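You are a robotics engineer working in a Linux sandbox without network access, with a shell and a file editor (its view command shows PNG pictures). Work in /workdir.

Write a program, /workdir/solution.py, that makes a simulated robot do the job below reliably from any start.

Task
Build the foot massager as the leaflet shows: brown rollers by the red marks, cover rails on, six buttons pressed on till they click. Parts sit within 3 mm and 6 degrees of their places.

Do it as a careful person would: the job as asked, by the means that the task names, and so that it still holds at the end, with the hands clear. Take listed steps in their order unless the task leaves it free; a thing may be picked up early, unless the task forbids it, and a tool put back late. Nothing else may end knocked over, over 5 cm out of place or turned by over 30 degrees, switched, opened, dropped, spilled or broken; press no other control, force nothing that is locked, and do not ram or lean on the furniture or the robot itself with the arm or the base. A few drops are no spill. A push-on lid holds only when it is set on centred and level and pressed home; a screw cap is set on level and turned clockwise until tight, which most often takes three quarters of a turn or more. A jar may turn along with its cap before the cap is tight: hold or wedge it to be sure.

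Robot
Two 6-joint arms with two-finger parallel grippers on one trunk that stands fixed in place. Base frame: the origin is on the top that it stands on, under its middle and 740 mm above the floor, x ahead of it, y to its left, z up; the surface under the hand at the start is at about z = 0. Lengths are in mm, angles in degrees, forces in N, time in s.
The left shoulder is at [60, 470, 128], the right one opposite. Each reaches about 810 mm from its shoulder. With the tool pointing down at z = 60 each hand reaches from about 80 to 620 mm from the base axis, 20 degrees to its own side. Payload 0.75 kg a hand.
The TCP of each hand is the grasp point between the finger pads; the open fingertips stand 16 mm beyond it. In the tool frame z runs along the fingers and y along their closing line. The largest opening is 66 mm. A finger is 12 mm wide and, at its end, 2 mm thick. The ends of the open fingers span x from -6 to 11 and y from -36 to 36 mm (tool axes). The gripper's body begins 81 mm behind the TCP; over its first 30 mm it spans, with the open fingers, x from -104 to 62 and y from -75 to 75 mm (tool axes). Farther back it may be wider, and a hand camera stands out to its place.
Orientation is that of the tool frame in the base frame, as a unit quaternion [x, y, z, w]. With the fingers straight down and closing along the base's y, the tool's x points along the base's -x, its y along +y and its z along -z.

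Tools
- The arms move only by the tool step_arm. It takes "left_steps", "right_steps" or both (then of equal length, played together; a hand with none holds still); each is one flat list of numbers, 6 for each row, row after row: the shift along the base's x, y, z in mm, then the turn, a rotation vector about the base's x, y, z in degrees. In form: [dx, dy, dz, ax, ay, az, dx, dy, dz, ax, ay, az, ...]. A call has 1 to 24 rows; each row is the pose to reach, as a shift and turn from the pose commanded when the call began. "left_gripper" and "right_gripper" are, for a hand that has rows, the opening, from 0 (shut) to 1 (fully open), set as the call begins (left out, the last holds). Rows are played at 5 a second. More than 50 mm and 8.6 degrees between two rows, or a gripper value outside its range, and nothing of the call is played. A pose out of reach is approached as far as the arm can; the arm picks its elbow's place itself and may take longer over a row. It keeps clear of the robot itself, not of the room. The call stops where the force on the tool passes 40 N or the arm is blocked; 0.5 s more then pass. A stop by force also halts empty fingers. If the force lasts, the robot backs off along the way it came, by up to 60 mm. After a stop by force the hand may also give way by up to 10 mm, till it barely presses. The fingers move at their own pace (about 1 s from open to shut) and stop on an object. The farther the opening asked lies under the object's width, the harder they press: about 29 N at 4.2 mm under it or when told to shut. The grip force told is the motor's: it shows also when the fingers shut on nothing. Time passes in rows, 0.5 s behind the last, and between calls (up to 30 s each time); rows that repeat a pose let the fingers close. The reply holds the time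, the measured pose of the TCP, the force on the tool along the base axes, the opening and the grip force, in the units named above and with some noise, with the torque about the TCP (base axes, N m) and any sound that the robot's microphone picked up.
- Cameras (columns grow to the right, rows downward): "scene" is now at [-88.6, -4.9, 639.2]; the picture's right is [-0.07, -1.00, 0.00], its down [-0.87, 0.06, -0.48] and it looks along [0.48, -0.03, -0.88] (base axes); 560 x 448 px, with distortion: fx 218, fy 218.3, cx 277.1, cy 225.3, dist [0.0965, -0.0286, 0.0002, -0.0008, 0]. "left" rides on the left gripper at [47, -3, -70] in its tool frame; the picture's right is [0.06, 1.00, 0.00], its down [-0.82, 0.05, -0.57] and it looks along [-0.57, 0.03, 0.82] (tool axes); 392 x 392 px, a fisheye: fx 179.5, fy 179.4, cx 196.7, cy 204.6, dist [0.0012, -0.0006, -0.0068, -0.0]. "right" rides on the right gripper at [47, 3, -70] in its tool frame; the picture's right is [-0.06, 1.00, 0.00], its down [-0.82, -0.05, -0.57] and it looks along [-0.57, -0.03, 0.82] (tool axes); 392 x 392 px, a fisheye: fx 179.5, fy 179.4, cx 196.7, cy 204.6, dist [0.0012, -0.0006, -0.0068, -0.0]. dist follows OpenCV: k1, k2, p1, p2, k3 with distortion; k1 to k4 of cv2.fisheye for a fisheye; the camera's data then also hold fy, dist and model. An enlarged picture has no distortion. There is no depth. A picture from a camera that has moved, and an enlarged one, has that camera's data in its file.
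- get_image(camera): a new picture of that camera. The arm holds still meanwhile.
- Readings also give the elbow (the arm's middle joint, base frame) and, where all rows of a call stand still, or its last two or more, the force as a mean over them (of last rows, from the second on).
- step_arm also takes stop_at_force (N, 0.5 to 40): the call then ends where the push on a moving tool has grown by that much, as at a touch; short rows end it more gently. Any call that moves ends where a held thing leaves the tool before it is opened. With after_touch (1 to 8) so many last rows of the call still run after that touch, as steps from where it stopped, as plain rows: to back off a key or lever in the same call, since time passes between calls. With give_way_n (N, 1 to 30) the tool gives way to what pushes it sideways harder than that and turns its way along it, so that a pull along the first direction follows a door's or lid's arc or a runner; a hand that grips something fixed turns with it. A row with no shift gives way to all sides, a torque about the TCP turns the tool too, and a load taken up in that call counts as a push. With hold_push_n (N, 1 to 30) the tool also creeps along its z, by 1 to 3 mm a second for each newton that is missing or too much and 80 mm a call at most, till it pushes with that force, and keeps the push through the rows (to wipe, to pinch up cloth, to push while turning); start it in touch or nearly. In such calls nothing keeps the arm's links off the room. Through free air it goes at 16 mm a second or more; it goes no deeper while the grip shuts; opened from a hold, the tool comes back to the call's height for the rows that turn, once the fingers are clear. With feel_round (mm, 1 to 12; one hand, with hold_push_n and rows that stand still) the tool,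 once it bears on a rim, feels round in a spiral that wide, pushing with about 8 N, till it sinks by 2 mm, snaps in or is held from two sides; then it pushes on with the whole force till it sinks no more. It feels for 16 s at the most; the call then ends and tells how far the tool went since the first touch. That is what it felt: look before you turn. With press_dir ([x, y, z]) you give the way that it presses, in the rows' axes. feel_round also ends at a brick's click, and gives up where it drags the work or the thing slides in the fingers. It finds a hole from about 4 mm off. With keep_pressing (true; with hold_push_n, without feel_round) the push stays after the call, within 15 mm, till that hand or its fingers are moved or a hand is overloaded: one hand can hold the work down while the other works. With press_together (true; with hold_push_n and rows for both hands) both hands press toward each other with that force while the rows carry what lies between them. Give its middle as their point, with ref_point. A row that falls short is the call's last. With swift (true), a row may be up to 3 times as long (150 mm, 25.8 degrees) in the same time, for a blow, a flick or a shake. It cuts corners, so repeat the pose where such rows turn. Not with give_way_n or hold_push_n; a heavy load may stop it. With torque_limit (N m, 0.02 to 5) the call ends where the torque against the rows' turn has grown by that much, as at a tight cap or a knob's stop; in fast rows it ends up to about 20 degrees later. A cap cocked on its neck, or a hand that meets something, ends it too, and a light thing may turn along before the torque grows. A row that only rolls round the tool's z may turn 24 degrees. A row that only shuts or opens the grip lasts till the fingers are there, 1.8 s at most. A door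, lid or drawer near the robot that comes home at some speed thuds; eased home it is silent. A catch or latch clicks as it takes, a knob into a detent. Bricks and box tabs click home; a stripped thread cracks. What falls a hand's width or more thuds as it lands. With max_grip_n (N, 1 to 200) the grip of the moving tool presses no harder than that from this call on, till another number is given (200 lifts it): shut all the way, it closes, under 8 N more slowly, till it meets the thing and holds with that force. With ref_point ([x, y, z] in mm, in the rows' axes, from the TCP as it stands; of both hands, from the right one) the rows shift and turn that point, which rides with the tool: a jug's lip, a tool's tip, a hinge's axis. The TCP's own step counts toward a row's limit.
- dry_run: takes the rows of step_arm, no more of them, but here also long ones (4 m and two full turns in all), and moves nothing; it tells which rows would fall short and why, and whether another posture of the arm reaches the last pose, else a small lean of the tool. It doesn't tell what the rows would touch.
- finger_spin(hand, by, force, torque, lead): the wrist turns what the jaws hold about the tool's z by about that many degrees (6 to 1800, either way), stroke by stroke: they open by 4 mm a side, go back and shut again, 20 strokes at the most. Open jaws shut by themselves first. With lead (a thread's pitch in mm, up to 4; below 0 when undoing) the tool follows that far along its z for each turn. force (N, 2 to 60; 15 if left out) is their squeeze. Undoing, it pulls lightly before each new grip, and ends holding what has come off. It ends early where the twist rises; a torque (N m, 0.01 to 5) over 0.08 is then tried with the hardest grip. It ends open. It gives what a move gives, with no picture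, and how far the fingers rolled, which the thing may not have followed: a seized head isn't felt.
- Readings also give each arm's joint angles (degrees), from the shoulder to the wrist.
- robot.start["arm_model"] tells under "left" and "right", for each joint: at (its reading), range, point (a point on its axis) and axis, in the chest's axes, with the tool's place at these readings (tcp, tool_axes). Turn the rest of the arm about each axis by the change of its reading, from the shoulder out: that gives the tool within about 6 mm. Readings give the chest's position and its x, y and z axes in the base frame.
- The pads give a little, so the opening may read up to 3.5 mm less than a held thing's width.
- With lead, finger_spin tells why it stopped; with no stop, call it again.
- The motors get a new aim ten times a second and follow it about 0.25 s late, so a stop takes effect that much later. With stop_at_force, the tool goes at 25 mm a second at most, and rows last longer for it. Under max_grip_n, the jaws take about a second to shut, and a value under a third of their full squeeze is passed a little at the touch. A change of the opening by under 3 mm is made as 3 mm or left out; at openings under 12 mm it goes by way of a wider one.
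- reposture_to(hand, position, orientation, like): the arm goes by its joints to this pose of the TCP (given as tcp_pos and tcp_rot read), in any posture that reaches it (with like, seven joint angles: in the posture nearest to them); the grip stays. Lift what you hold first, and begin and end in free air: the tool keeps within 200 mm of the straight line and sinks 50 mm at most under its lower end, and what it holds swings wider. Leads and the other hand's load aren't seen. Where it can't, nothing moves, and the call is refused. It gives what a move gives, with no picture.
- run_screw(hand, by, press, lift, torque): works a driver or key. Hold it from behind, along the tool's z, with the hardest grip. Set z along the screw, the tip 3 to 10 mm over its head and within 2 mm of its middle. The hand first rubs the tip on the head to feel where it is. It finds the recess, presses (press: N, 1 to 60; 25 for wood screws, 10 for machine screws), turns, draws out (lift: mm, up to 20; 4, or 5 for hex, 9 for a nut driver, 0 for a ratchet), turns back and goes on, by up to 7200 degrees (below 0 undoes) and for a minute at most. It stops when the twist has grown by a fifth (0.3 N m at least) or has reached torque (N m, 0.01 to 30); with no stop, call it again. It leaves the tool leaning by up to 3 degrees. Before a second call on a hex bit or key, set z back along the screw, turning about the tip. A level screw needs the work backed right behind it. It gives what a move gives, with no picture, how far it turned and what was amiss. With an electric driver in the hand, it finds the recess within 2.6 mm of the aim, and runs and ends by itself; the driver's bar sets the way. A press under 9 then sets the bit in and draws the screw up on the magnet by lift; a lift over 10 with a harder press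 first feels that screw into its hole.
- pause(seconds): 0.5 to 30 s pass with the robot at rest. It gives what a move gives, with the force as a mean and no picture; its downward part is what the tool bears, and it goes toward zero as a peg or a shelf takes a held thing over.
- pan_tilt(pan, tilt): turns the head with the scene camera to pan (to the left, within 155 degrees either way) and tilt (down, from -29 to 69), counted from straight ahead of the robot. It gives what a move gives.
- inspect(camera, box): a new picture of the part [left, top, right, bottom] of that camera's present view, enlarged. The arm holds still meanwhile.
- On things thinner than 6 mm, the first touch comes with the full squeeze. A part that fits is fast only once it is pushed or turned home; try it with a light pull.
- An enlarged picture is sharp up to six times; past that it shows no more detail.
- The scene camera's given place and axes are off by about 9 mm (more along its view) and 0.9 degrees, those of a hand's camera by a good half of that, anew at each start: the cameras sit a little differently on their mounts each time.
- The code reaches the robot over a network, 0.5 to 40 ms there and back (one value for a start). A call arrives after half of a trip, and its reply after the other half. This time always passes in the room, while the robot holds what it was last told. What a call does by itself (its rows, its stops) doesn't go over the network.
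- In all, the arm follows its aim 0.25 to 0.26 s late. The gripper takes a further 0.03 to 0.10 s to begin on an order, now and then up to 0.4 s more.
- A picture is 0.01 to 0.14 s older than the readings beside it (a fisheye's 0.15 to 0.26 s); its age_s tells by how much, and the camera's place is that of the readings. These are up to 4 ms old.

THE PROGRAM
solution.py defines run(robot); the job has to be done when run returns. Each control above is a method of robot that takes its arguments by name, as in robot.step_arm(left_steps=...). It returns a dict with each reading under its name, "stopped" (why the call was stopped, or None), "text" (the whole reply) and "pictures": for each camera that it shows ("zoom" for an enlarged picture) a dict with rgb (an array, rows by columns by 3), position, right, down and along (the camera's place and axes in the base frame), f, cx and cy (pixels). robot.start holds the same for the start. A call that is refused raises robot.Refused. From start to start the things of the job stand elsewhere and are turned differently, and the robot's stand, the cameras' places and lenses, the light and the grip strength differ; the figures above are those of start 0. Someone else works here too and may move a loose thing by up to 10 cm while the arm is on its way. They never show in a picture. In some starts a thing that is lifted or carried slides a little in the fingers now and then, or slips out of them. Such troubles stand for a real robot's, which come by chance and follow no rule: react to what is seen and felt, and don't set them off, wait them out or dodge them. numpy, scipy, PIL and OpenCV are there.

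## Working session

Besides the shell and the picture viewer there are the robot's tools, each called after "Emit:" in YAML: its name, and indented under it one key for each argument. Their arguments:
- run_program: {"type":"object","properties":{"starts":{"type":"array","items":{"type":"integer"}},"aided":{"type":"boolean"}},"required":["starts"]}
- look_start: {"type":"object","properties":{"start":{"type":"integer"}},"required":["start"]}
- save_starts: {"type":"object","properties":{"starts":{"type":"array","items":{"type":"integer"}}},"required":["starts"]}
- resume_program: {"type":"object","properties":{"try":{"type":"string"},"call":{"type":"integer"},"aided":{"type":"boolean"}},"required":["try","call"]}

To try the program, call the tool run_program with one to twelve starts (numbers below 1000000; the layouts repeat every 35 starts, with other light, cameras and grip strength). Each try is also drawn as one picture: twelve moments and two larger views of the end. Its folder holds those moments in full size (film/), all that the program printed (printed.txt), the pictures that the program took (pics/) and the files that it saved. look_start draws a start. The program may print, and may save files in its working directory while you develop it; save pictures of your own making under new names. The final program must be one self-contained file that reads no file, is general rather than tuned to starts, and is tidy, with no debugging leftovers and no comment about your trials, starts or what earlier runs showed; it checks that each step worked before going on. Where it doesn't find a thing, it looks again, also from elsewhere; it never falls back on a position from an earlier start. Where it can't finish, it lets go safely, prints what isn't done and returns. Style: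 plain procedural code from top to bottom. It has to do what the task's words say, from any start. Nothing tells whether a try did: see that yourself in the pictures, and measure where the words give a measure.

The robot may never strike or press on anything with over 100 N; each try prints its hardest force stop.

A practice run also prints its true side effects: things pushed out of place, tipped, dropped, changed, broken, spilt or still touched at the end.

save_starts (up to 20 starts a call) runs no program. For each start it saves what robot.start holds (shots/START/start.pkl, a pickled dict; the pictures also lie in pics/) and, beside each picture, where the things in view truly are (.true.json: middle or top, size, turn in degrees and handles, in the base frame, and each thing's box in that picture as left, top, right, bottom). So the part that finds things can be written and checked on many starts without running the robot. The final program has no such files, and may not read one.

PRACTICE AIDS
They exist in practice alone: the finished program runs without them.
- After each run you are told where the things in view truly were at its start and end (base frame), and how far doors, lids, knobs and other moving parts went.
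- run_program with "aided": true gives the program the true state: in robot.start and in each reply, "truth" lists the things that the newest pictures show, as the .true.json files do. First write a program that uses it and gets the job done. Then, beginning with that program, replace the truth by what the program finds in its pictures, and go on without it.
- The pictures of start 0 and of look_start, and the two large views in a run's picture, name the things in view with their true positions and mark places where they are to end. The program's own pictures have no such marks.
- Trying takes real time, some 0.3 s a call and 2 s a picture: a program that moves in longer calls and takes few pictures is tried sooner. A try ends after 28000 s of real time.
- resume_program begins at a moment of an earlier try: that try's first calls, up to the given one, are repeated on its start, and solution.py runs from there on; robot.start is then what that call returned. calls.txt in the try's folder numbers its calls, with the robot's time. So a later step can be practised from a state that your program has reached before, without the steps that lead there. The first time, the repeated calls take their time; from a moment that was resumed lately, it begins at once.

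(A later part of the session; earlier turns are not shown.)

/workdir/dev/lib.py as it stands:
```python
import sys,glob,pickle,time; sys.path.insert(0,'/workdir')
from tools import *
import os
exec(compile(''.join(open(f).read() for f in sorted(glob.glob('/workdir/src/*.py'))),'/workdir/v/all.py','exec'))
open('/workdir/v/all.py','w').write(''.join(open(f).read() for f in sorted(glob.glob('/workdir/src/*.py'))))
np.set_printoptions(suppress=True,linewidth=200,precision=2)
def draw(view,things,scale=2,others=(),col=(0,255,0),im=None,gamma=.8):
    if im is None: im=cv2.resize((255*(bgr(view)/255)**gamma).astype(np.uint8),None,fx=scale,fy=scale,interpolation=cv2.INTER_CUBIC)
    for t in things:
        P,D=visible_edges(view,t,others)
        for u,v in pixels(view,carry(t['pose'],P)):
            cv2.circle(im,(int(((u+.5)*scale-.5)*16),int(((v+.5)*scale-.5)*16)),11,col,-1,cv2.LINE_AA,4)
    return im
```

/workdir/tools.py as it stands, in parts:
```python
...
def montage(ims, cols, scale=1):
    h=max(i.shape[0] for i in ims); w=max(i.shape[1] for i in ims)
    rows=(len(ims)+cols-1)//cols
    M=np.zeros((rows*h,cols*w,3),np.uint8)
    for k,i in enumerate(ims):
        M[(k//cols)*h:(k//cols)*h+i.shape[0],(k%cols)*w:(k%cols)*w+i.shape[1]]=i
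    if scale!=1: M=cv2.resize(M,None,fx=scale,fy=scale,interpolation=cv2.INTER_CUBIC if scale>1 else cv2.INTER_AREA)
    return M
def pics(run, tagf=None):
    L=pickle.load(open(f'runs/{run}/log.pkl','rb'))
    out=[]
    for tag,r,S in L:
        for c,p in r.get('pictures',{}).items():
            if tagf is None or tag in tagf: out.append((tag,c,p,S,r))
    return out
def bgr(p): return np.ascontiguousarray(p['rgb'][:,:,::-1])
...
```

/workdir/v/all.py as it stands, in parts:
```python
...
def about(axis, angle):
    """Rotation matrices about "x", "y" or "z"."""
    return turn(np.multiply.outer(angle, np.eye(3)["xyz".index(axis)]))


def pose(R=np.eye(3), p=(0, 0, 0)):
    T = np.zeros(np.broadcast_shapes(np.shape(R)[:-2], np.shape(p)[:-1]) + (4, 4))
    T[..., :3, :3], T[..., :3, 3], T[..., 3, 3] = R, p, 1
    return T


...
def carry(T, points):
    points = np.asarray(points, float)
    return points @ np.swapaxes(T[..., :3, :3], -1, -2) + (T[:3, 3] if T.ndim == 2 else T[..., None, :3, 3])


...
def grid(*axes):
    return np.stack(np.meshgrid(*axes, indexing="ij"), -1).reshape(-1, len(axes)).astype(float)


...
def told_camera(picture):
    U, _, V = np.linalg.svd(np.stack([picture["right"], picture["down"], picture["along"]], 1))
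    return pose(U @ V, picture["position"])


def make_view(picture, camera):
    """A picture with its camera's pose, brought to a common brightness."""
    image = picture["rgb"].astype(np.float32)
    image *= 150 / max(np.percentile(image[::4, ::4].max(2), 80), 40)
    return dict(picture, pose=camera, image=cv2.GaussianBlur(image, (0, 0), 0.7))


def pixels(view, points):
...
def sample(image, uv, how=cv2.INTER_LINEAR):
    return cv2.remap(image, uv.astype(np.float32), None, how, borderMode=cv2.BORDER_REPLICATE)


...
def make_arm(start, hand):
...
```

View /workdir/start0/pics/000_scene.png

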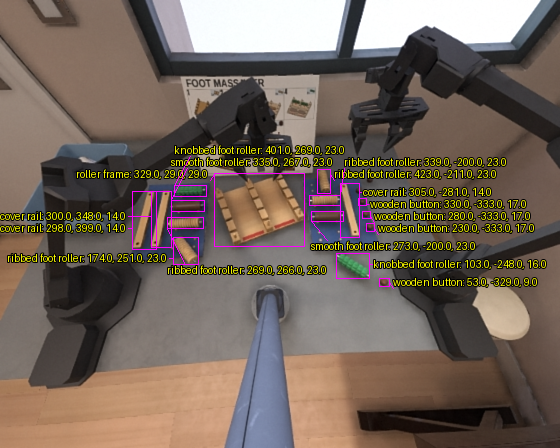

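```bash
cd /workdir && cat dev/s1.py dev/g5.py dev/base.py && head -c 3500 v/layouts.txt && ls v | head -80
```

```text
from lib import *
KIND={'roller frame':'frame','smooth foot roller':'smooth','ribbed foot roller':'ribbed','knobbed foot roller':'green','cover rail':'rail','wooden button':'button'}
print(open('shots/0/pics/'+[f for f in os.listdir('shots/0/pics') if 'scene' in f and 'true' in f][0]).read()[:700])
sc=np.full((900,900,3),255,np.uint8)
for s in range(35):
    st=pickle.load(open(f'shots/{s}/start.pkl','rb')); p=st['pictures']['scene']; v=make_view(p,told_camera(p))
    X=grid(np.arange(680,0,-4),np.arange(470,-490,-4),[10]).reshape(170,240,3)
    top=sample(p['rgb'].astype(np.float32),pixels(v,X))+4
    L=np.log(top); c=np.stack([L[...,0]-L[...,1],L[...,2]-L[...,1],L[...,1]],-1).reshape(-1,3)
    m=np.median(c,0)
    for r in(.15,.08,.05): m=np.median(c[(norm((c-m)[:,:2],axis=1)<r)&(c[:,2]>3.9)],0)
    print(s,m[:2],int(np.exp(m[2])),end=' | ')
    for (a,b,l),col in zip((c-m)[::3],(top.reshape(-1,3)/np.exp([m[0]+m[2],m[2],m[1]+m[2]])*110)[::3]):
        u,w=int(450+a*400),int(450-b*400)
        if 0<=u<900 and 0<=w<900: sc[w,u]=np.clip(col[::-1],0,255)
for k in range(-10,11,2):
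    cv2.line(sc,(450+k*40,0),(450+k*40,900),(200,200,200)); cv2.line(sc,(0,450+k*40),(900,450+k*40),(200,200,200)); cv2.putText(sc,'%.1f'%(k/10),(440+k*40,890),0,.4,0); cv2.putText(sc,'%.1f'%(k/10),(0,450-k*40),0,.4,0)
cv2.imwrite('v/a.png',sc)
ims=[bgr(pickle.load(open(f'shots/{s}/start.pkl','rb'))['pictures']['scene'])[50:330,90:470] for s in range(35)]
cv2.imwrite('v/b.png',montage(ims,6,.8))
from lib import *
st=pickle.load(open('shots/0/start.pkl','rb'))
M0=inv(read_tool(st,'right'))@told_camera(st['pictures']['right'])
P=pics('011_start0')
v=[make_view(p,M0) for t,c,p,S,r in P if t=='fz'][1]
f=refine([v],locate(v,dict(kind='fingers',pose=np.eye(4),opening=40),[],[5,5,5,.5,.5,.5]),[],[3,3,3,.5,.5,.7]); M=inv(f['pose'])@M0; print(gap(M,M0),f['share'])
pickle.dump(M,open('v/M0.pkl','wb'))
ims=[];O=[]
for name,z in(('smooth',5),('ribbed',4),('green',4),('rail',10),('button',9)):
    Q=[(p,S) for t,c,p,S,r in P if t==name][-2:]
    V=[make_view(p,M) for p,S in Q]; fg=dict(kind='fingers',pose=np.eye(4),opening=Q[0][1]['right_opening'])
    R=DOWN if name!='button' else about('y',90)
    t=dict(kind=name,pose=pose(R,[0,0,z]))
    if name=='smooth': t['pose']=t['pose']@twist([0,0,0,0,-25,0])
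    t0=time.time()
    for k in range(2): t=locate(V[name=='button'],t,[fg],[6,1,4,1,8,1] if name!='button' else [3,1,4,0.1,5,5])
    t=refine(V,t,[fg],[5,2,5,3,10,3] if name!='button' else [3,1,4,1,5,5])
    print(name,t['agreement'],t['share'],t['pose'][:3,3],gap(t['pose'],pose(R))[3:],time.time()-t0)
    ims.append(draw(V[1],[t],1.6,[fg])); O.append((V,t,fg))
ims.append(draw(O[3][0][0],[O[3][1]],1.6,[fg]))
cv2.imwrite('v/a.png',montage(ims,3)); pickle.dump(O,open('v/inhand.pkl','wb'))
import numpy as np, cv2, pickle, time
from scipy.spatial.transform import Rotation as Rot
DOWN = np.diag([-1.0, 1.0, -1.0])
def Rz(a): return Rot.from_euler('z', a, degrees=True).as_matrix()
def rv(v): return Rot.from_rotvec(v, degrees=True).as_matrix()
def vr(R): return Rot.from_matrix(R).as_rotvec(degrees=True)
LOG=[]
S={}
def note(r, tag=''):
    if 'left_tcp_pos' in r: S.update({k:v for k,v in r.items() if k not in('pictures','truth')})
    LOG.append((tag,{k:v for k,v in r.items()},dict(S)))
    return r
def pose(h): return np.array(S[h+'_tcp_pos'],float), Rot.from_quat(S[h+'_tcp_rot']).as_matrix()
def rows(d,w,n=None,hold=0,mm=40,deg=7):
    d=np.array(d,float); w=np.array(w,float)
    if n is None: n=int(max(1,np.ceil(np.linalg.norm(d)/mm),np.ceil(np.linalg.norm(w)/deg)))
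    return [float(x) for k in list(range(1,n+1))+[n]*hold for x in np.r_[d,w]*k/n]
def step(robot,h,d,w=(0,0,0),grip=None,n=None,hold=0,tag='',**kw):
    a={h+'_steps':rows(d,w,n,hold)}
    if grip is not None: a[h+'_gripper']=grip
    return note(robot.step_arm(**a,**kw),tag)
def goto(robot,h,p,R,it=2,**kw):
    for k in range(it):
        p0,R0=pose(h)
        d=np.array(p)-p0; w=vr(R@R0.T)
        m=int(max(1,np.ceil(np.linalg.norm(d)/40/22),np.ceil(np.linalg.norm(w)/7/22)))
        for j in range(m): r=step(robot,h,d/m,w/m,**kw)
    return r
def pic(robot,c,tag=''): return note(robot.get_image(camera=c),tag)
def zoom(robot,c,box,tag=''): return note(robot.inspect(camera=c,box=[int(b) for b in box]),tag)
def dump(): pickle.dump(LOG,open('log.pkl','wb'))
== 0 16
   cover r (298,399,14|-89,0) (300,348,14|-89,0) (305,-281,14|-90,0)
   knobbed (103,-248,16|50,0) (401,269,23|-89,3)
   ribbed  (174,251,23|-140,11) (269,266,23|-89,3) (339,-200,23|-90,3) (423,-211,23|-179,11)
   roller  (329,29,29|-70,0)
   smooth  (273,-200,23|-90,3) (335,267,23|-89,3)
   wooden  (53,-329,9|169,0) (230,-333,17|-90,0) (280,-333,17|-90,0) (330,-333,17|-90,0)
== 1 16
   cover r (355,-281,14|-90,0) (355,341,14|-90,0) (355,392,14|-90,0)
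   knobbed (112,-179,16|42,0) (455,260,23|-90,3)
   ribbed  (216,248,23|73,11) (323,260,23|-90,3) (389,-200,23|-90,3) (455,-200,23|-90,3)
   roller  (225,30,29|-99,0)
   smooth  (323,-200,23|-90,3) (389,260,23|-90,3)
   wooden  (219,-321,17|-67,0) (280,-361,12|-20,31) (330,-333,17|-90,0) (380,-333,17|-90,0)
== 2 16
   cover r (351,407,14|-89,0) (352,356,14|-89,0) (355,-281,14|-90,0)
   knobbed (186,-188,16|87,0) (453,277,23|-89,3)
   ribbed  (255,273,23|-89,3) (321,274,23|-89,3) (389,-200,23|-90,3) (455,-200,23|-90,3)
   roller  (335,18,29|-4,0)
   smooth  (323,-200,23|-90,3) (387,276,23|-89,3)
   wooden  (93,-327,9|15,0) (280,-333,17|-90,0) (322,-328,17|80,0) (380,-333,17|-90,0)
== 3 16
   cover r (335,342,14|-94,0) (339,393,14|-94,0) (355,-281,14|-90,0)
   knobbed (182,-185,20|-4,14) (428,254,23|-94,3)
   ribbed  (231,269,23|-94,3) (297,264,23|-94,3) (389,-200,23|-90,3) (455,-200,23|-90,3)
   roller  (308,8,29|-90,0)
   smooth  (323,-200,23|-90,3) (363,259,23|-94,3)
   wooden  (171,-370,9|-9,0) (280,-333,17|-90,0) (319,-334,17|163,0) (380,-333,17|-90,0)
== 4 16
   cover r (355,-281,14|-90,0) (361,346,14|-94,0) (364,397,14|-94,0)
   knobbed (98,-123,16|-123,120) (456,259,23|-94,3)
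   ribbed  (258,271,23|-94,3) (324,267,23|-94,3) (389,-200,23|-90,3) (483,-180,23|-97,11)
   roller  (372,40,29|173,0)
   smooth  (323,-200,23|-90,3) (390,263,23|-94,3)
   wooden  (123,-341,9|102,0) (170,-382,9|72,0) (330,-333,17|-90,0) (380,-333,17|-90,0)
== 5 16
   cover r (332,362,14|-91,0) (333,413,14|-91,0) (355,-281,14|-90,0)
   knobbed (143,-78,16|27,20) (464,290,23|-5,11)
   ribbed  (233,283,23|-91,3) (299,282,23|-91,3) (389,-200,23|-90,3) (487,-210,23|-91,11)
   roller  (355,27,29|93,0)
   smooth  (323,-200,23|-90,3) (365,281,23|-91,3)
   wooden  (101,-320,9|-135,0) (279,-362,12|-29,27) (336,-397,10|167,90) (380,-333,17|-90,0)
== 6 16
   cover r (348,348,14|-104,0) (360,397,14|-104,0) (362,-292,14|-94,0)
   knobbed (135,-249,16|111,0) (426,245,23|-104,3)
   ribbed  (234,292,23|-104,3) (298,277,23|-104,3) (400,-201,23|-95,10) (465,-217,23|-93,3)
   roller  (222,36,29|5,0)
   smooth  (334,-209,23|-93,3) (362,261,23|-104,3)
   wooden  (182,-370,9|-112,0) (235,-327,17|-83,0) (334,-342,17|-94,0) (386,-357,17|-125,0)
== 7 16
   cover r (327,354,14|-91,0) (328,405,14|-91,0) (355,-281,14|-90,0)
   knobbed (195,-144,21|-177,9) (455,249,24|-91,0)
   ribbed  (227,275,23|-91,3) (293,274,23|-91,3) (389,-200,23|-90,3) (455,-200,23|-90,3)
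   roller  (308,47,29|-85,0)
   smooth  (323,-200,23|-90,3) (359,272,23|-91,3)
   wooden  (230,-333,17|-90,0) (280,-333,17|-90,0) (330,-333,17|-90,0) (380,-333,17|-90,0)
== 8 16
   cover r (355,-281,14|-90,0) (359,344,14|-102,0) (370,394,14|-102,0)
   knobbed (127,-126,16|42,12) (515,223,15|-103,169)
   ribbed  (245,285,23|-102,3) (310,272,23|-102,3) (389,-200,23|-90,3) (455,-200,23|-90,3)
   roller  (351,17,29|-16,0)
   smooth  (323,-200,23|-90,3) (374,259,23|-102,3)
   wooden  (103,-330,9|-48,0) (157,-359,9|173,0) (304,-360,12|-64,30) (375,-344,17|-150,0)
== 9 16
   cover rM0.pkl
a.png
all.py
b.png
c.png
cal.pkl
f0.pkl
f1.pkl
fing.pkl
inhand.pkl
layouts.txt
m1.png
m2.png
steps.npy
```

```bash
cd /workdir && cat dev/e4.py | head -70; python3 -c "
import sys; sys.path.insert(0,'dev')
from lib import *
P=pics('009_start5',['tile','scene'])
for t,c,p,S,r in P: print(t,p['rgb'].shape,{k:v for k,v in p.items() if k!='rgb'})
cv2.imwrite('v/a.png',montage([bgr(p) for t,c,p,S,r in P if t=='tile'],2,1.5))
"; grep -o '([-0-9,]*|[-0-9]*,\(1[0-9][0-9]\|[4-9][0-9]\))' v/layouts.txt | tr '\n' ' '
```

```text
import pickle
LOG=[]
def run(robot):
    st=robot.start; arms={h:make_arm(st,h) for h in('left','right')}; S=dict(st)
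    def note(r,tag=''):
        if 'left_tcp_pos' in r:
            S.update(r)
            for a in arms.values(): read_arm(a,r)
        LOG.append((tag,r,{k:v for k,v in S.items() if k not in('pictures','truth')})); return r
    note(st,'start')
    def go(a,q,hold=2,**kw):
        q0=a['q']; n=2
        while True:
            Ts=[chain(a,q0+(q-q0)*k/n)[0] for k in range(n+1)]
            g=np.array([gap(Ts[k+1],Ts[k]) for k in range(n)])
            if norm(g[:,:3],axis=1).max()<40 and norm(g[:,3:],axis=1).max()<8: break
            n+=1
        Ts+=[Ts[-1]]*hold
        for i in range(0,len(Ts)-1,20):
            r=note(robot.step_arm(**{a['hand']+'_steps':[float(v) for T in Ts[i+1:i+21] for v in gap(T,Ts[i])]},**kw))
            if r['stopped']: print(r['stopped'])
    def jq(a,p,yaw,tilt=(0,0)):
        s=a['side']; az=heading(np.array(p)-a['points'][0])
        q=solve_joints(a,pose(turn(np.r_[tilt,0])@turn_z(az)@DOWN,p),np.array([-s*az,10,90,0,70,0.]))
        if q is None: return None
        g=pose(turn(np.r_[tilt,0])@turn_z(yaw)@DOWN,p)
        d=(yaw-az+180)%360-180
        best=None
        for sg in(1,-1):
            q1=q.copy(); q1[5]+=sg*d
            if best is None or norm(gap(g,chain(a,q1)[0]))<norm(gap(g,chain(a,best)[0])): best=q1
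        q=solve_joints(a,g,best)
        if q is None or (q<a['range'][:,0]+8).any() or (q>a['range'][:,1]-8).any() or q[2]<25 or q[4]<20: return None
        return q
    park={h:jq(a,[280,350*a['side'],280],0) for h,a in arms.items()}
    for h,a in arms.items(): go(a,park[h])
    note(robot.pan_tilt(pan=0,tilt=60))
    p=note(robot.get_image(camera='scene'),'scene')['pictures']['scene']; C=inv(told_camera(p))
    for x0,x1 in((20,340),(300,700)):
        for y0,y1 in((-500,30),(-30,500)):
            uv=project(p,carry(C,[(x,y,0) for x in(x0,x1) for y in(y0,y1)]))
            note(robot.inspect(camera='scene',box=[int(v) for v in np.r_[uv.min(0),uv.max(0)]]),'tile')
    F=[t for t in st['truth'] if t['name']=='roller frame'][0]; c=np.array(F['centre'])
    uv=project(p,carry(C,[c+(x,y,0) for x in(-170,170) for y in(-170,170)]))
    note(robot.inspect(camera='scene',box=[int(v) for v in np.r_[uv.min(0),uv.max(0)]]),'fzoom')
    rng=np.random.default_rng(int(c[0]*7+c[1]))
    for h,a in arms.items():
        note(robot.get_image(camera=h),'park')
        k=0
        while k<16:
            p=np.array([rng.uniform(150,340),a['side']*rng.uniform(-40,280),rng.uniform(110,200)])
            d=c[:2]-p[:2]; yaw=heading(d)+rng.uniform(-50,50) if norm(d)>90 else rng.uniform(-180,180)
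            q=jq(a,p,yaw,rng.normal(size=2)*12)
            if q is None: continue
            if min(chain(a,a['q']+(q-a['q'])*t)[0][2,3] for t in np.linspace(0,1,12))<105: continue
            if max(chain(a,a['q']+(q-a['q'])*t)[0][0,3] for t in np.linspace(0,1,12))>360: continue
            go(a,q); note(robot.get_image(camera=h),'cal'); k+=1
        go(a,park[h])
        for g in(.6,.3):
            go(a,a['q'],hold=4,**{h+'_gripper':g}); note(robot.get_image(camera=h),'fing')
        go(a,a['q'],hold=4,**{h+'_gripper':1})
    pickle.dump(LOG,open('log.pkl','wb'))
scene (448, 560, 3) {'position': array([-87.1,   0.1, 640.4]), 'right': array([ 0., -1.,  0.]), 'down': array([-0.87, -0.  , -0.5 ]), 'along': array([ 0.5 ,  0.  , -0.87]), 'f': 210.4, 'cx': 277.1, 'cy': 225.3, 'fy': 210.7, 'dist': array([ 0.1 , -0.03,  0.  , -0.  ,  0.  ]), 'model': 'radial', 'age_s': 0.023}
tile (445, 560, 3) {'position': array([-87.1,   0.1, 640.4]), 'right': array([ 0., -1.,  0.]), 'down': array([-0.87, -0.  , -0.5 ]), 'along': array([ 0.5 ,  0.  , -0.87]), 'f': 636.4, 'cx': 33.4, 'cy': 122.5, 'age_s': 0.043}
tile (445, 560, 3) {'position': array([-87.1,   0.1, 640.4]), 'right': array([ 0., -1.,  0.]), 'down': array([-0.87, -0.  , -0.5 ]), 'along': array([ 0.5 ,  0.  , -0.87]), 'f': 638.8, 'cx': 529.8, 'cy': 122.2, 'age_s': 0.039}
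tile (445, 560, 3) {'position': array([-87.1,   0.1, 640.4]), 'right': array([ 0., -1.,  0.]), 'down': array([-0.87, -0.  , -0.5 ]), 'along': array([ 0.5 ,  0.  , -0.87]), 'f': 785.7, 'cx': 33.9, 'cy': 387.1, 'age_s': 0.026}
tile (445, 560, 3) {'position': array([-87.1,   0.1, 640.4]), 'right': array([ 0., -1.,  0.]), 'down': array([-0.87, -0.  , -0.5 ]), 'along': array([ 0.5 ,  0.  , -0.87]), 'f': 793.5, 'cx': 530.1, 'cy': 388.7, 'age_s': 0.046}
(98,-123,16|-123,120) (336,-397,10|167,90) (515,223,15|-103,169) (102,-230,16|110,89) (502,-116,18|-71,146) (502,168,15|-108,124) (513,-128,15|92,149) (508,222,21|87,112) (163,-378,10|-85,90) (276,-431,9|-46,180) (216,-153,23|55,56) (124,-133,16|42,92) (331,-388,9|-40,180) (172,-200,19|-21,47) (273,-383,9|175,180) (628,341,16|98,115) (374,-380,9|46,180) (149,-166,16|53,121) (177,-338,9|13,180) (351,-384,9|171,180) (516,-202,15|93,146) (179,-331,9|-72,180) (624,332,16|92,82) 
```

View /workdir/v/a.png

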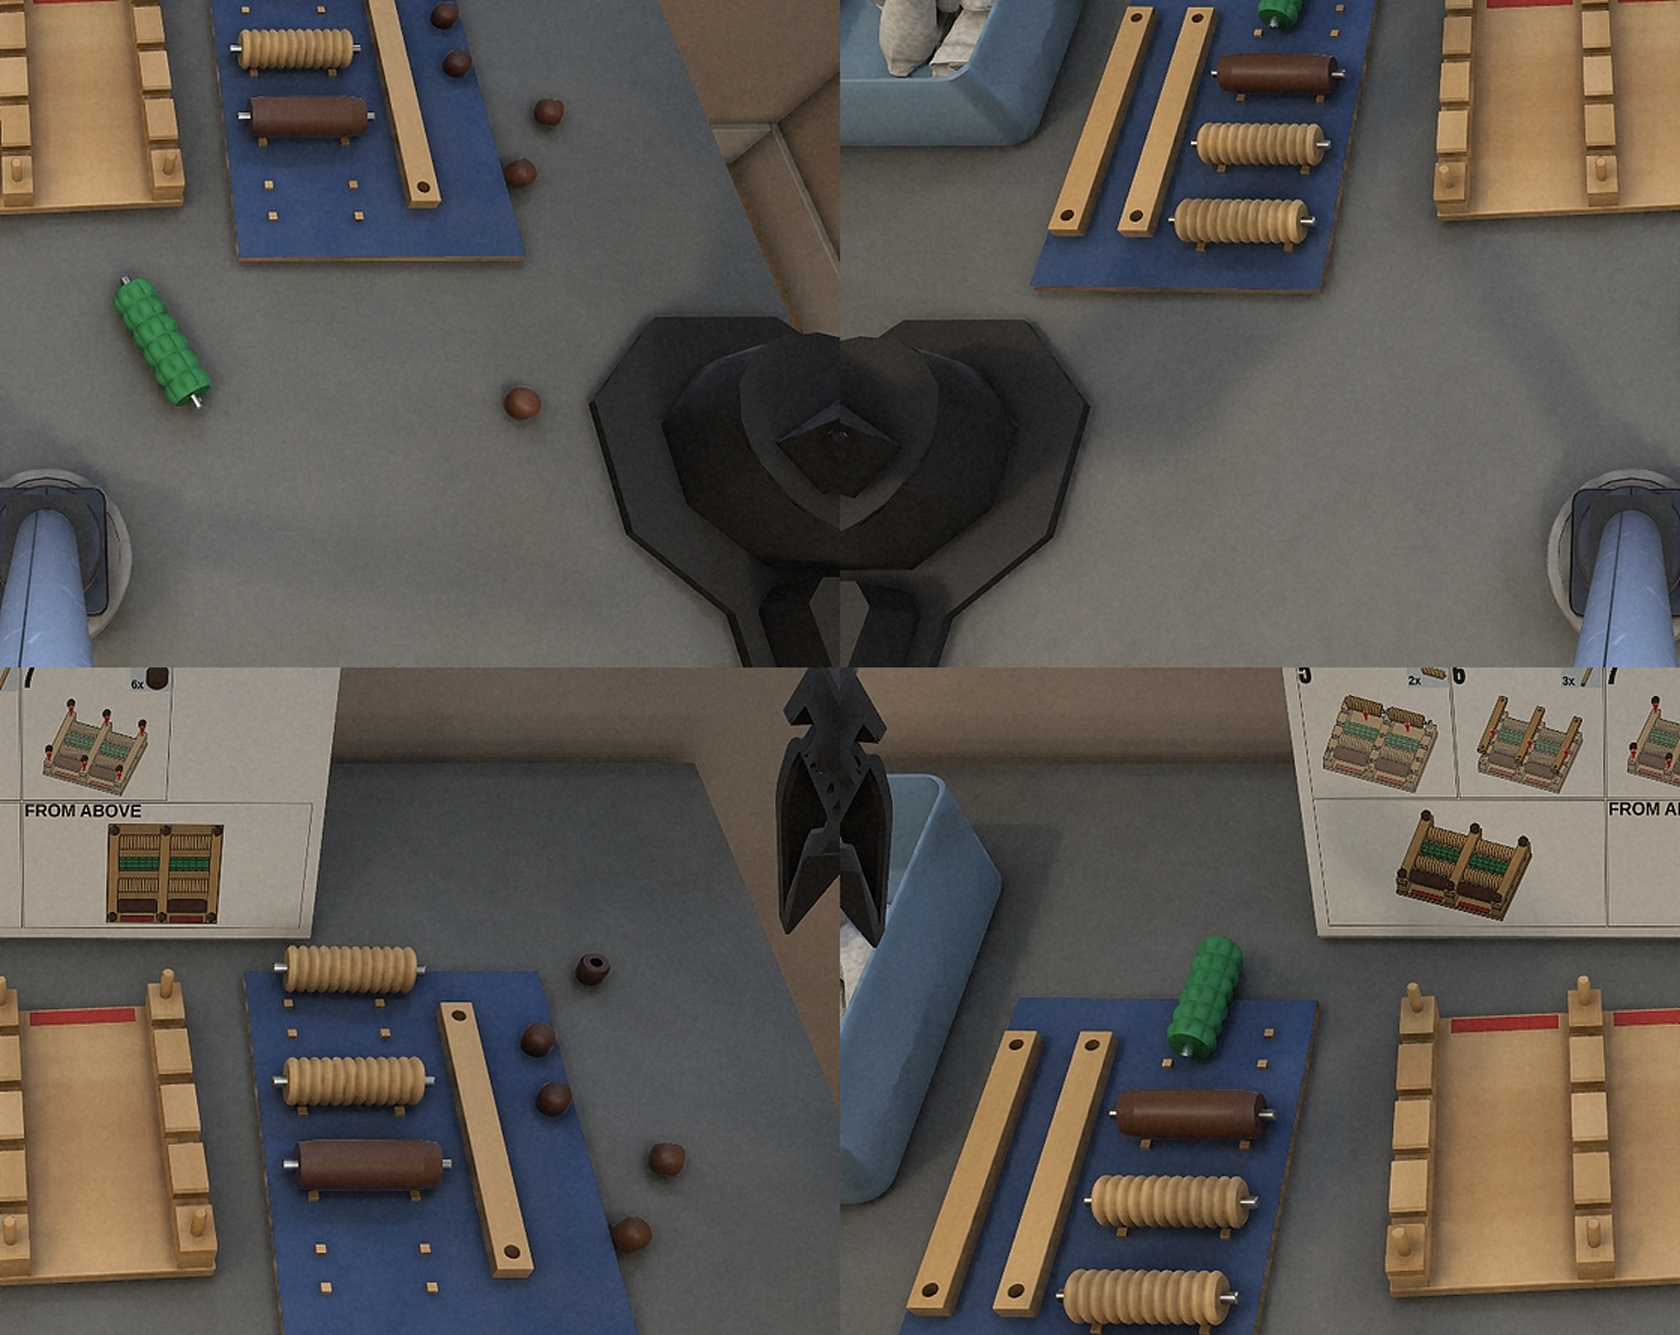

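```bash
cd /workdir && python3 -c "
import sys; sys.path.insert(0,'dev')
from lib import *
st=pickle.load(open('shots/0/start.pkl','rb'))
for h in ('left','right'):
  m=st['arm_model'][h]; print({k:(v if k!='joints' else [(j['at'],j['range']) for j in v]) for k,v in m.items()}); print(make_arm(st,h)['q'])
ims=[]
for s in (0,1,5,11,19,28,32,27,13):
    st=pickle.load(open(f'shots/{s}/start.pkl','rb')); p=st['pictures']['scene']; v=make_view(p,told_camera(p))
    X=grid(np.arange(1100,-100,-2.5),np.arange(900,-600,-2.5),[0]).reshape(480,600,3)
    top=sample(v['image'],pixels(v,X)).clip(0,255).astype(np.uint8)[:,:,::-1].copy()
    for x in range(0,1100,100): cv2.line(top,(0,int((1100-x)/2.5)),(600,int((1100-x)/2.5)),(0,255,255) if x%500==0 else (140,140,140))
    for y in range(-500,900,100): cv2.line(top,(int((900-y)/2.5),0),(int((900-y)/2.5),480),(0,255,255) if y%500==0 else (140,140,140))
    cv2.putText(top,str(s),(5,20),0,.7,(0,0,255),2); ims.append(top)
cv2.imwrite('v/a.png',montage(ims,3))
"; grep -A1 -E '^== (11|19|28|32) ' v/layouts.txt; grep 'cover' v/layouts.txt | grep -o '([0-9]*,4[0-9]*,[^)]*)' | tr '\n' ' '
```

```text
{'at': [63.35, 35.63, 0.0, 38.82, 0.01, 106.52, 63.06], 'range': [[-175.0, 175.0], [-104.0, 70.0], [0.0, 0.0], [2.0, 178.0], [-175.0, 175.0], [-105.0, 126.0], [-175.0, 175.0]], 'point': [[60.0, 470.0, -48.0], [60.0, 470.0, 0.0], [60.0, 470.0, 0.0], [160.1, 270.6, 209.2], [246.5, 98.3, 262.8], [289.7, 12.2, 289.6], [288.9, 13.8, 184.9]], 'axis': [[0.0, 0.0, -1.0], [0.8938, 0.4486, 0.0], [0.0, 0.0, 0.0], [0.8938, 0.4486, 0.0], [-0.4321, 0.861, -0.268], [0.8938, 0.4485, -0.0002], [0.0078, -0.0151, 0.9999]], 'slides': [False, False, False, False, False, False, False], 'tcp': [288.3, 15.2, 89.9], 'tool_axes': [[-1.0, 0.0042, 0.0071], [0.0043, 0.9999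, 0.015], [-0.007, 0.0151, -0.9999]]}
[-63.4   35.75  38.62   0.11 106.61 -63.14]
{'at': [37.93, -4.22, 0.0, 88.74, -0.01, 96.33, 37.74], 'range': [[-175.0, 175.0], [-104.0, 70.0], [0.0, 0.0], [2.0, 178.0], [-175.0, 175.0], [-105.0, 126.0], [-175.0, 175.0]], 'point': [[60.0, -470.0, -48.0], [60.0, -470.0, 0.0], [60.0, -470.0, 0.0], [89.4, -447.1, 303.6], [246.4, -324.7, 322.7], [325.0, -263.5, 332.3], [323.8, -264.5, 227.6]], 'axis': [[0.0, 0.0, 1.0], [-0.6147, 0.7887, 0.0], [0.0, 0.0, 0.0], [-0.6147, 0.7887, 0.0], [0.7851, 0.6119, 0.0956], [-0.6147, 0.7887, -0.0002], [-0.0115, -0.0092, -0.9999]], 'slides': [False, False, False, False, False, False, False], 'tcp': [322.7, -265.3, 132.6], 'tool_axes': [[-0.9999, -0.0025, 0.0107], [-0.0026, 1.0, -0.0092], [-0.0107, -0.0092, -0.9999]]}
[37.93 -4.27 88.75 -0.01 96.26 37.82]
== 11 16
   cover r (290,384,14|97,0) (329,316,14|-93,0) (372,-286,14|-89,0)
--
== 19 16
   cover r (334,365,13|-107,10) (343,291,14|-90,0) (355,-331,14|-90,0)
--
== 28 16
   cover r (355,-281,14|-90,0) (355,348,14|-88,0) (373,415,14|82,0)
--
== 32 16
   cover r (286,405,14|97,0) (355,-281,14|-90,0) (355,341,14|-90,0)
(351,407,14|-89,0) (333,413,14|-91,0) (328,405,14|-91,0) (349,402,14|-96,0) (370,404,14|-95,0) (338,406,14|-90,0) (303,406,14|-79,0) (353,403,14|-94,0) (335,406,14|-87,0) (373,415,14|82,0) (345,405,14|-92,0) (286,405,14|97,0) (363,403,14|-93,0) 
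```

View /workdir/v/a.png

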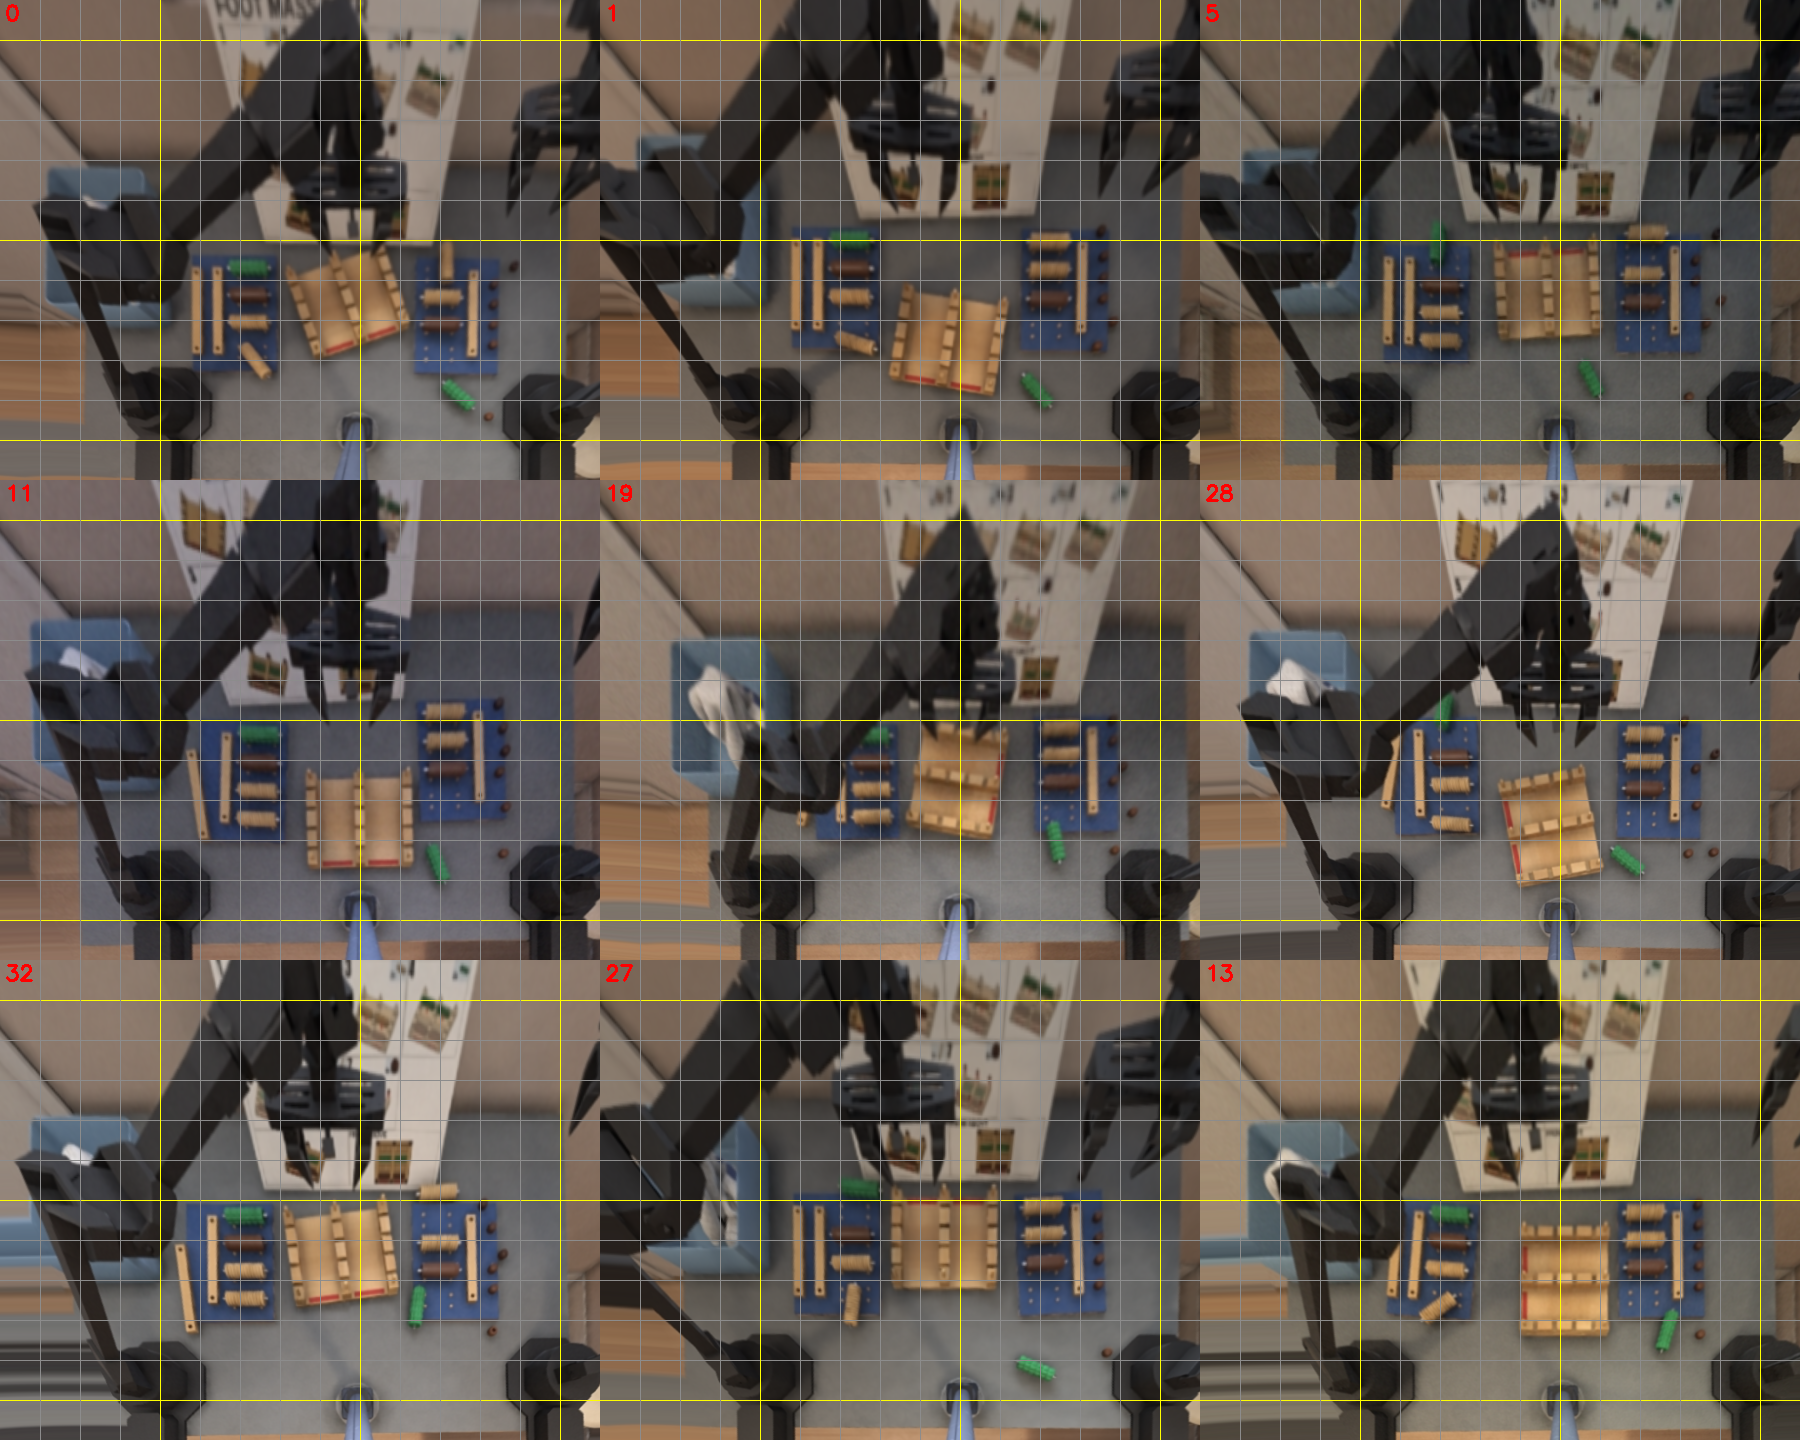

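```bash
cd /workdir
cat > dev/leaf.py <<'E'
from lib import *
D=pickle.load(open('v/cal.pkl','rb'))
ims=[]
for s in (4,5,12,26,27,31):
    P=pics(f'009_start{s}',['scene']); p=P[0][2]; ims.append(cv2.resize(bgr(p)[40:200,150:410],None,fx=2.5,fy=2.5,interpolation=cv2.INTER_CUBIC))
cv2.imwrite('v/a.png',montage(ims,3))
print([ (k,type(v),len(v)) for k,v in D.items()])
E
python3 dev/leaf.py
```

```text
[(4, <class 'tuple'>, 3), (5, <class 'tuple'>, 3), (12, <class 'tuple'>, 3), (26, <class 'tuple'>, 3), (27, <class 'tuple'>, 3), (31, <class 'tuple'>, 3)]
```

View /workdir/v/a.png

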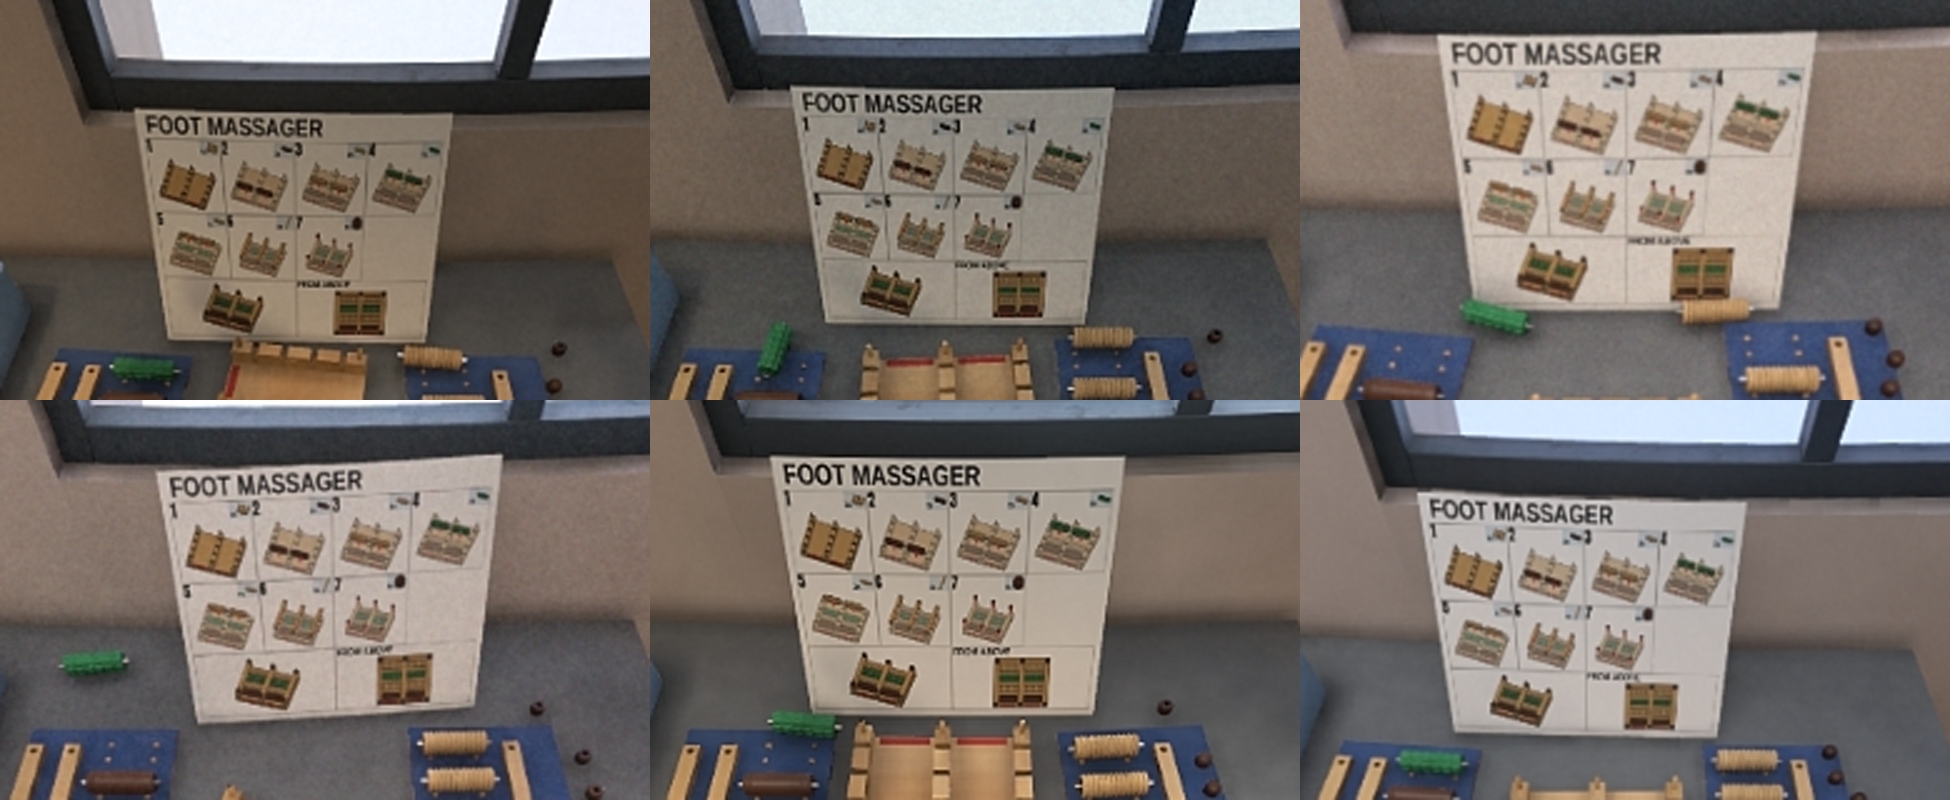

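```bash
cd /workdir && cat > dev/leaf.py <<'E'
from lib import *
C={4:[(135,108),(453,113),(166,340),(427,344)],5:[(791,87),(1115,87),(827,323),(1094,324)],12:[(1437,35),(1816,32),(1476,311),(1780,309)],26:[(157,471),(502,455),(198,723),(474,706)],27:[(771,457),(1125,457),(813,714),(1094,715)],31:[(1418,492),(1746,502),(1454,738),(1718,738)]}
for k,(s,c) in enumerate(C.items()):
    p=pics(f'009_start{s}',['scene'])[0][2]; v=make_view(p,told_camera(p))
    uv=(np.array(c)-[650*(k%3),400*(k//3)]+.5)/2.5-.5+[150,40]
    def res(x):
        T=pose(about('z',x[2])@about('y',x[3]),[x[0],x[1],0]); w,h=x[4:]
        return (pixels(v,carry(T,[(0,w/2,h),(0,-w/2,h),(0,w/2,0),(0,-w/2,0)]))-uv).ravel()
    r=least_squares(res,[520,0,0,25,420,350]); print(s,r.x,r.fun.std())
E
python3 dev/leaf.py
```

```text
4 [512.9   36.94  -1.01  34.19 425.1  303.45] 0.0485932656704139
5 [546.21  16.19   0.71  34.81 436.36 306.8 ] 0.6337094649139856
12 [532.26 -11.75   0.85  31.08 426.52 306.39] 0.2666473849036735
26 [545.26 -28.13   4.64  29.96 421.74 301.54] 0.06259248283765682
27 [549.    22.7    0.12  29.59 434.21 310.3 ] 0.19962281810838445
31 [522.25  53.36  -1.14  32.53 433.68 313.37] 0.6631873670697149
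```

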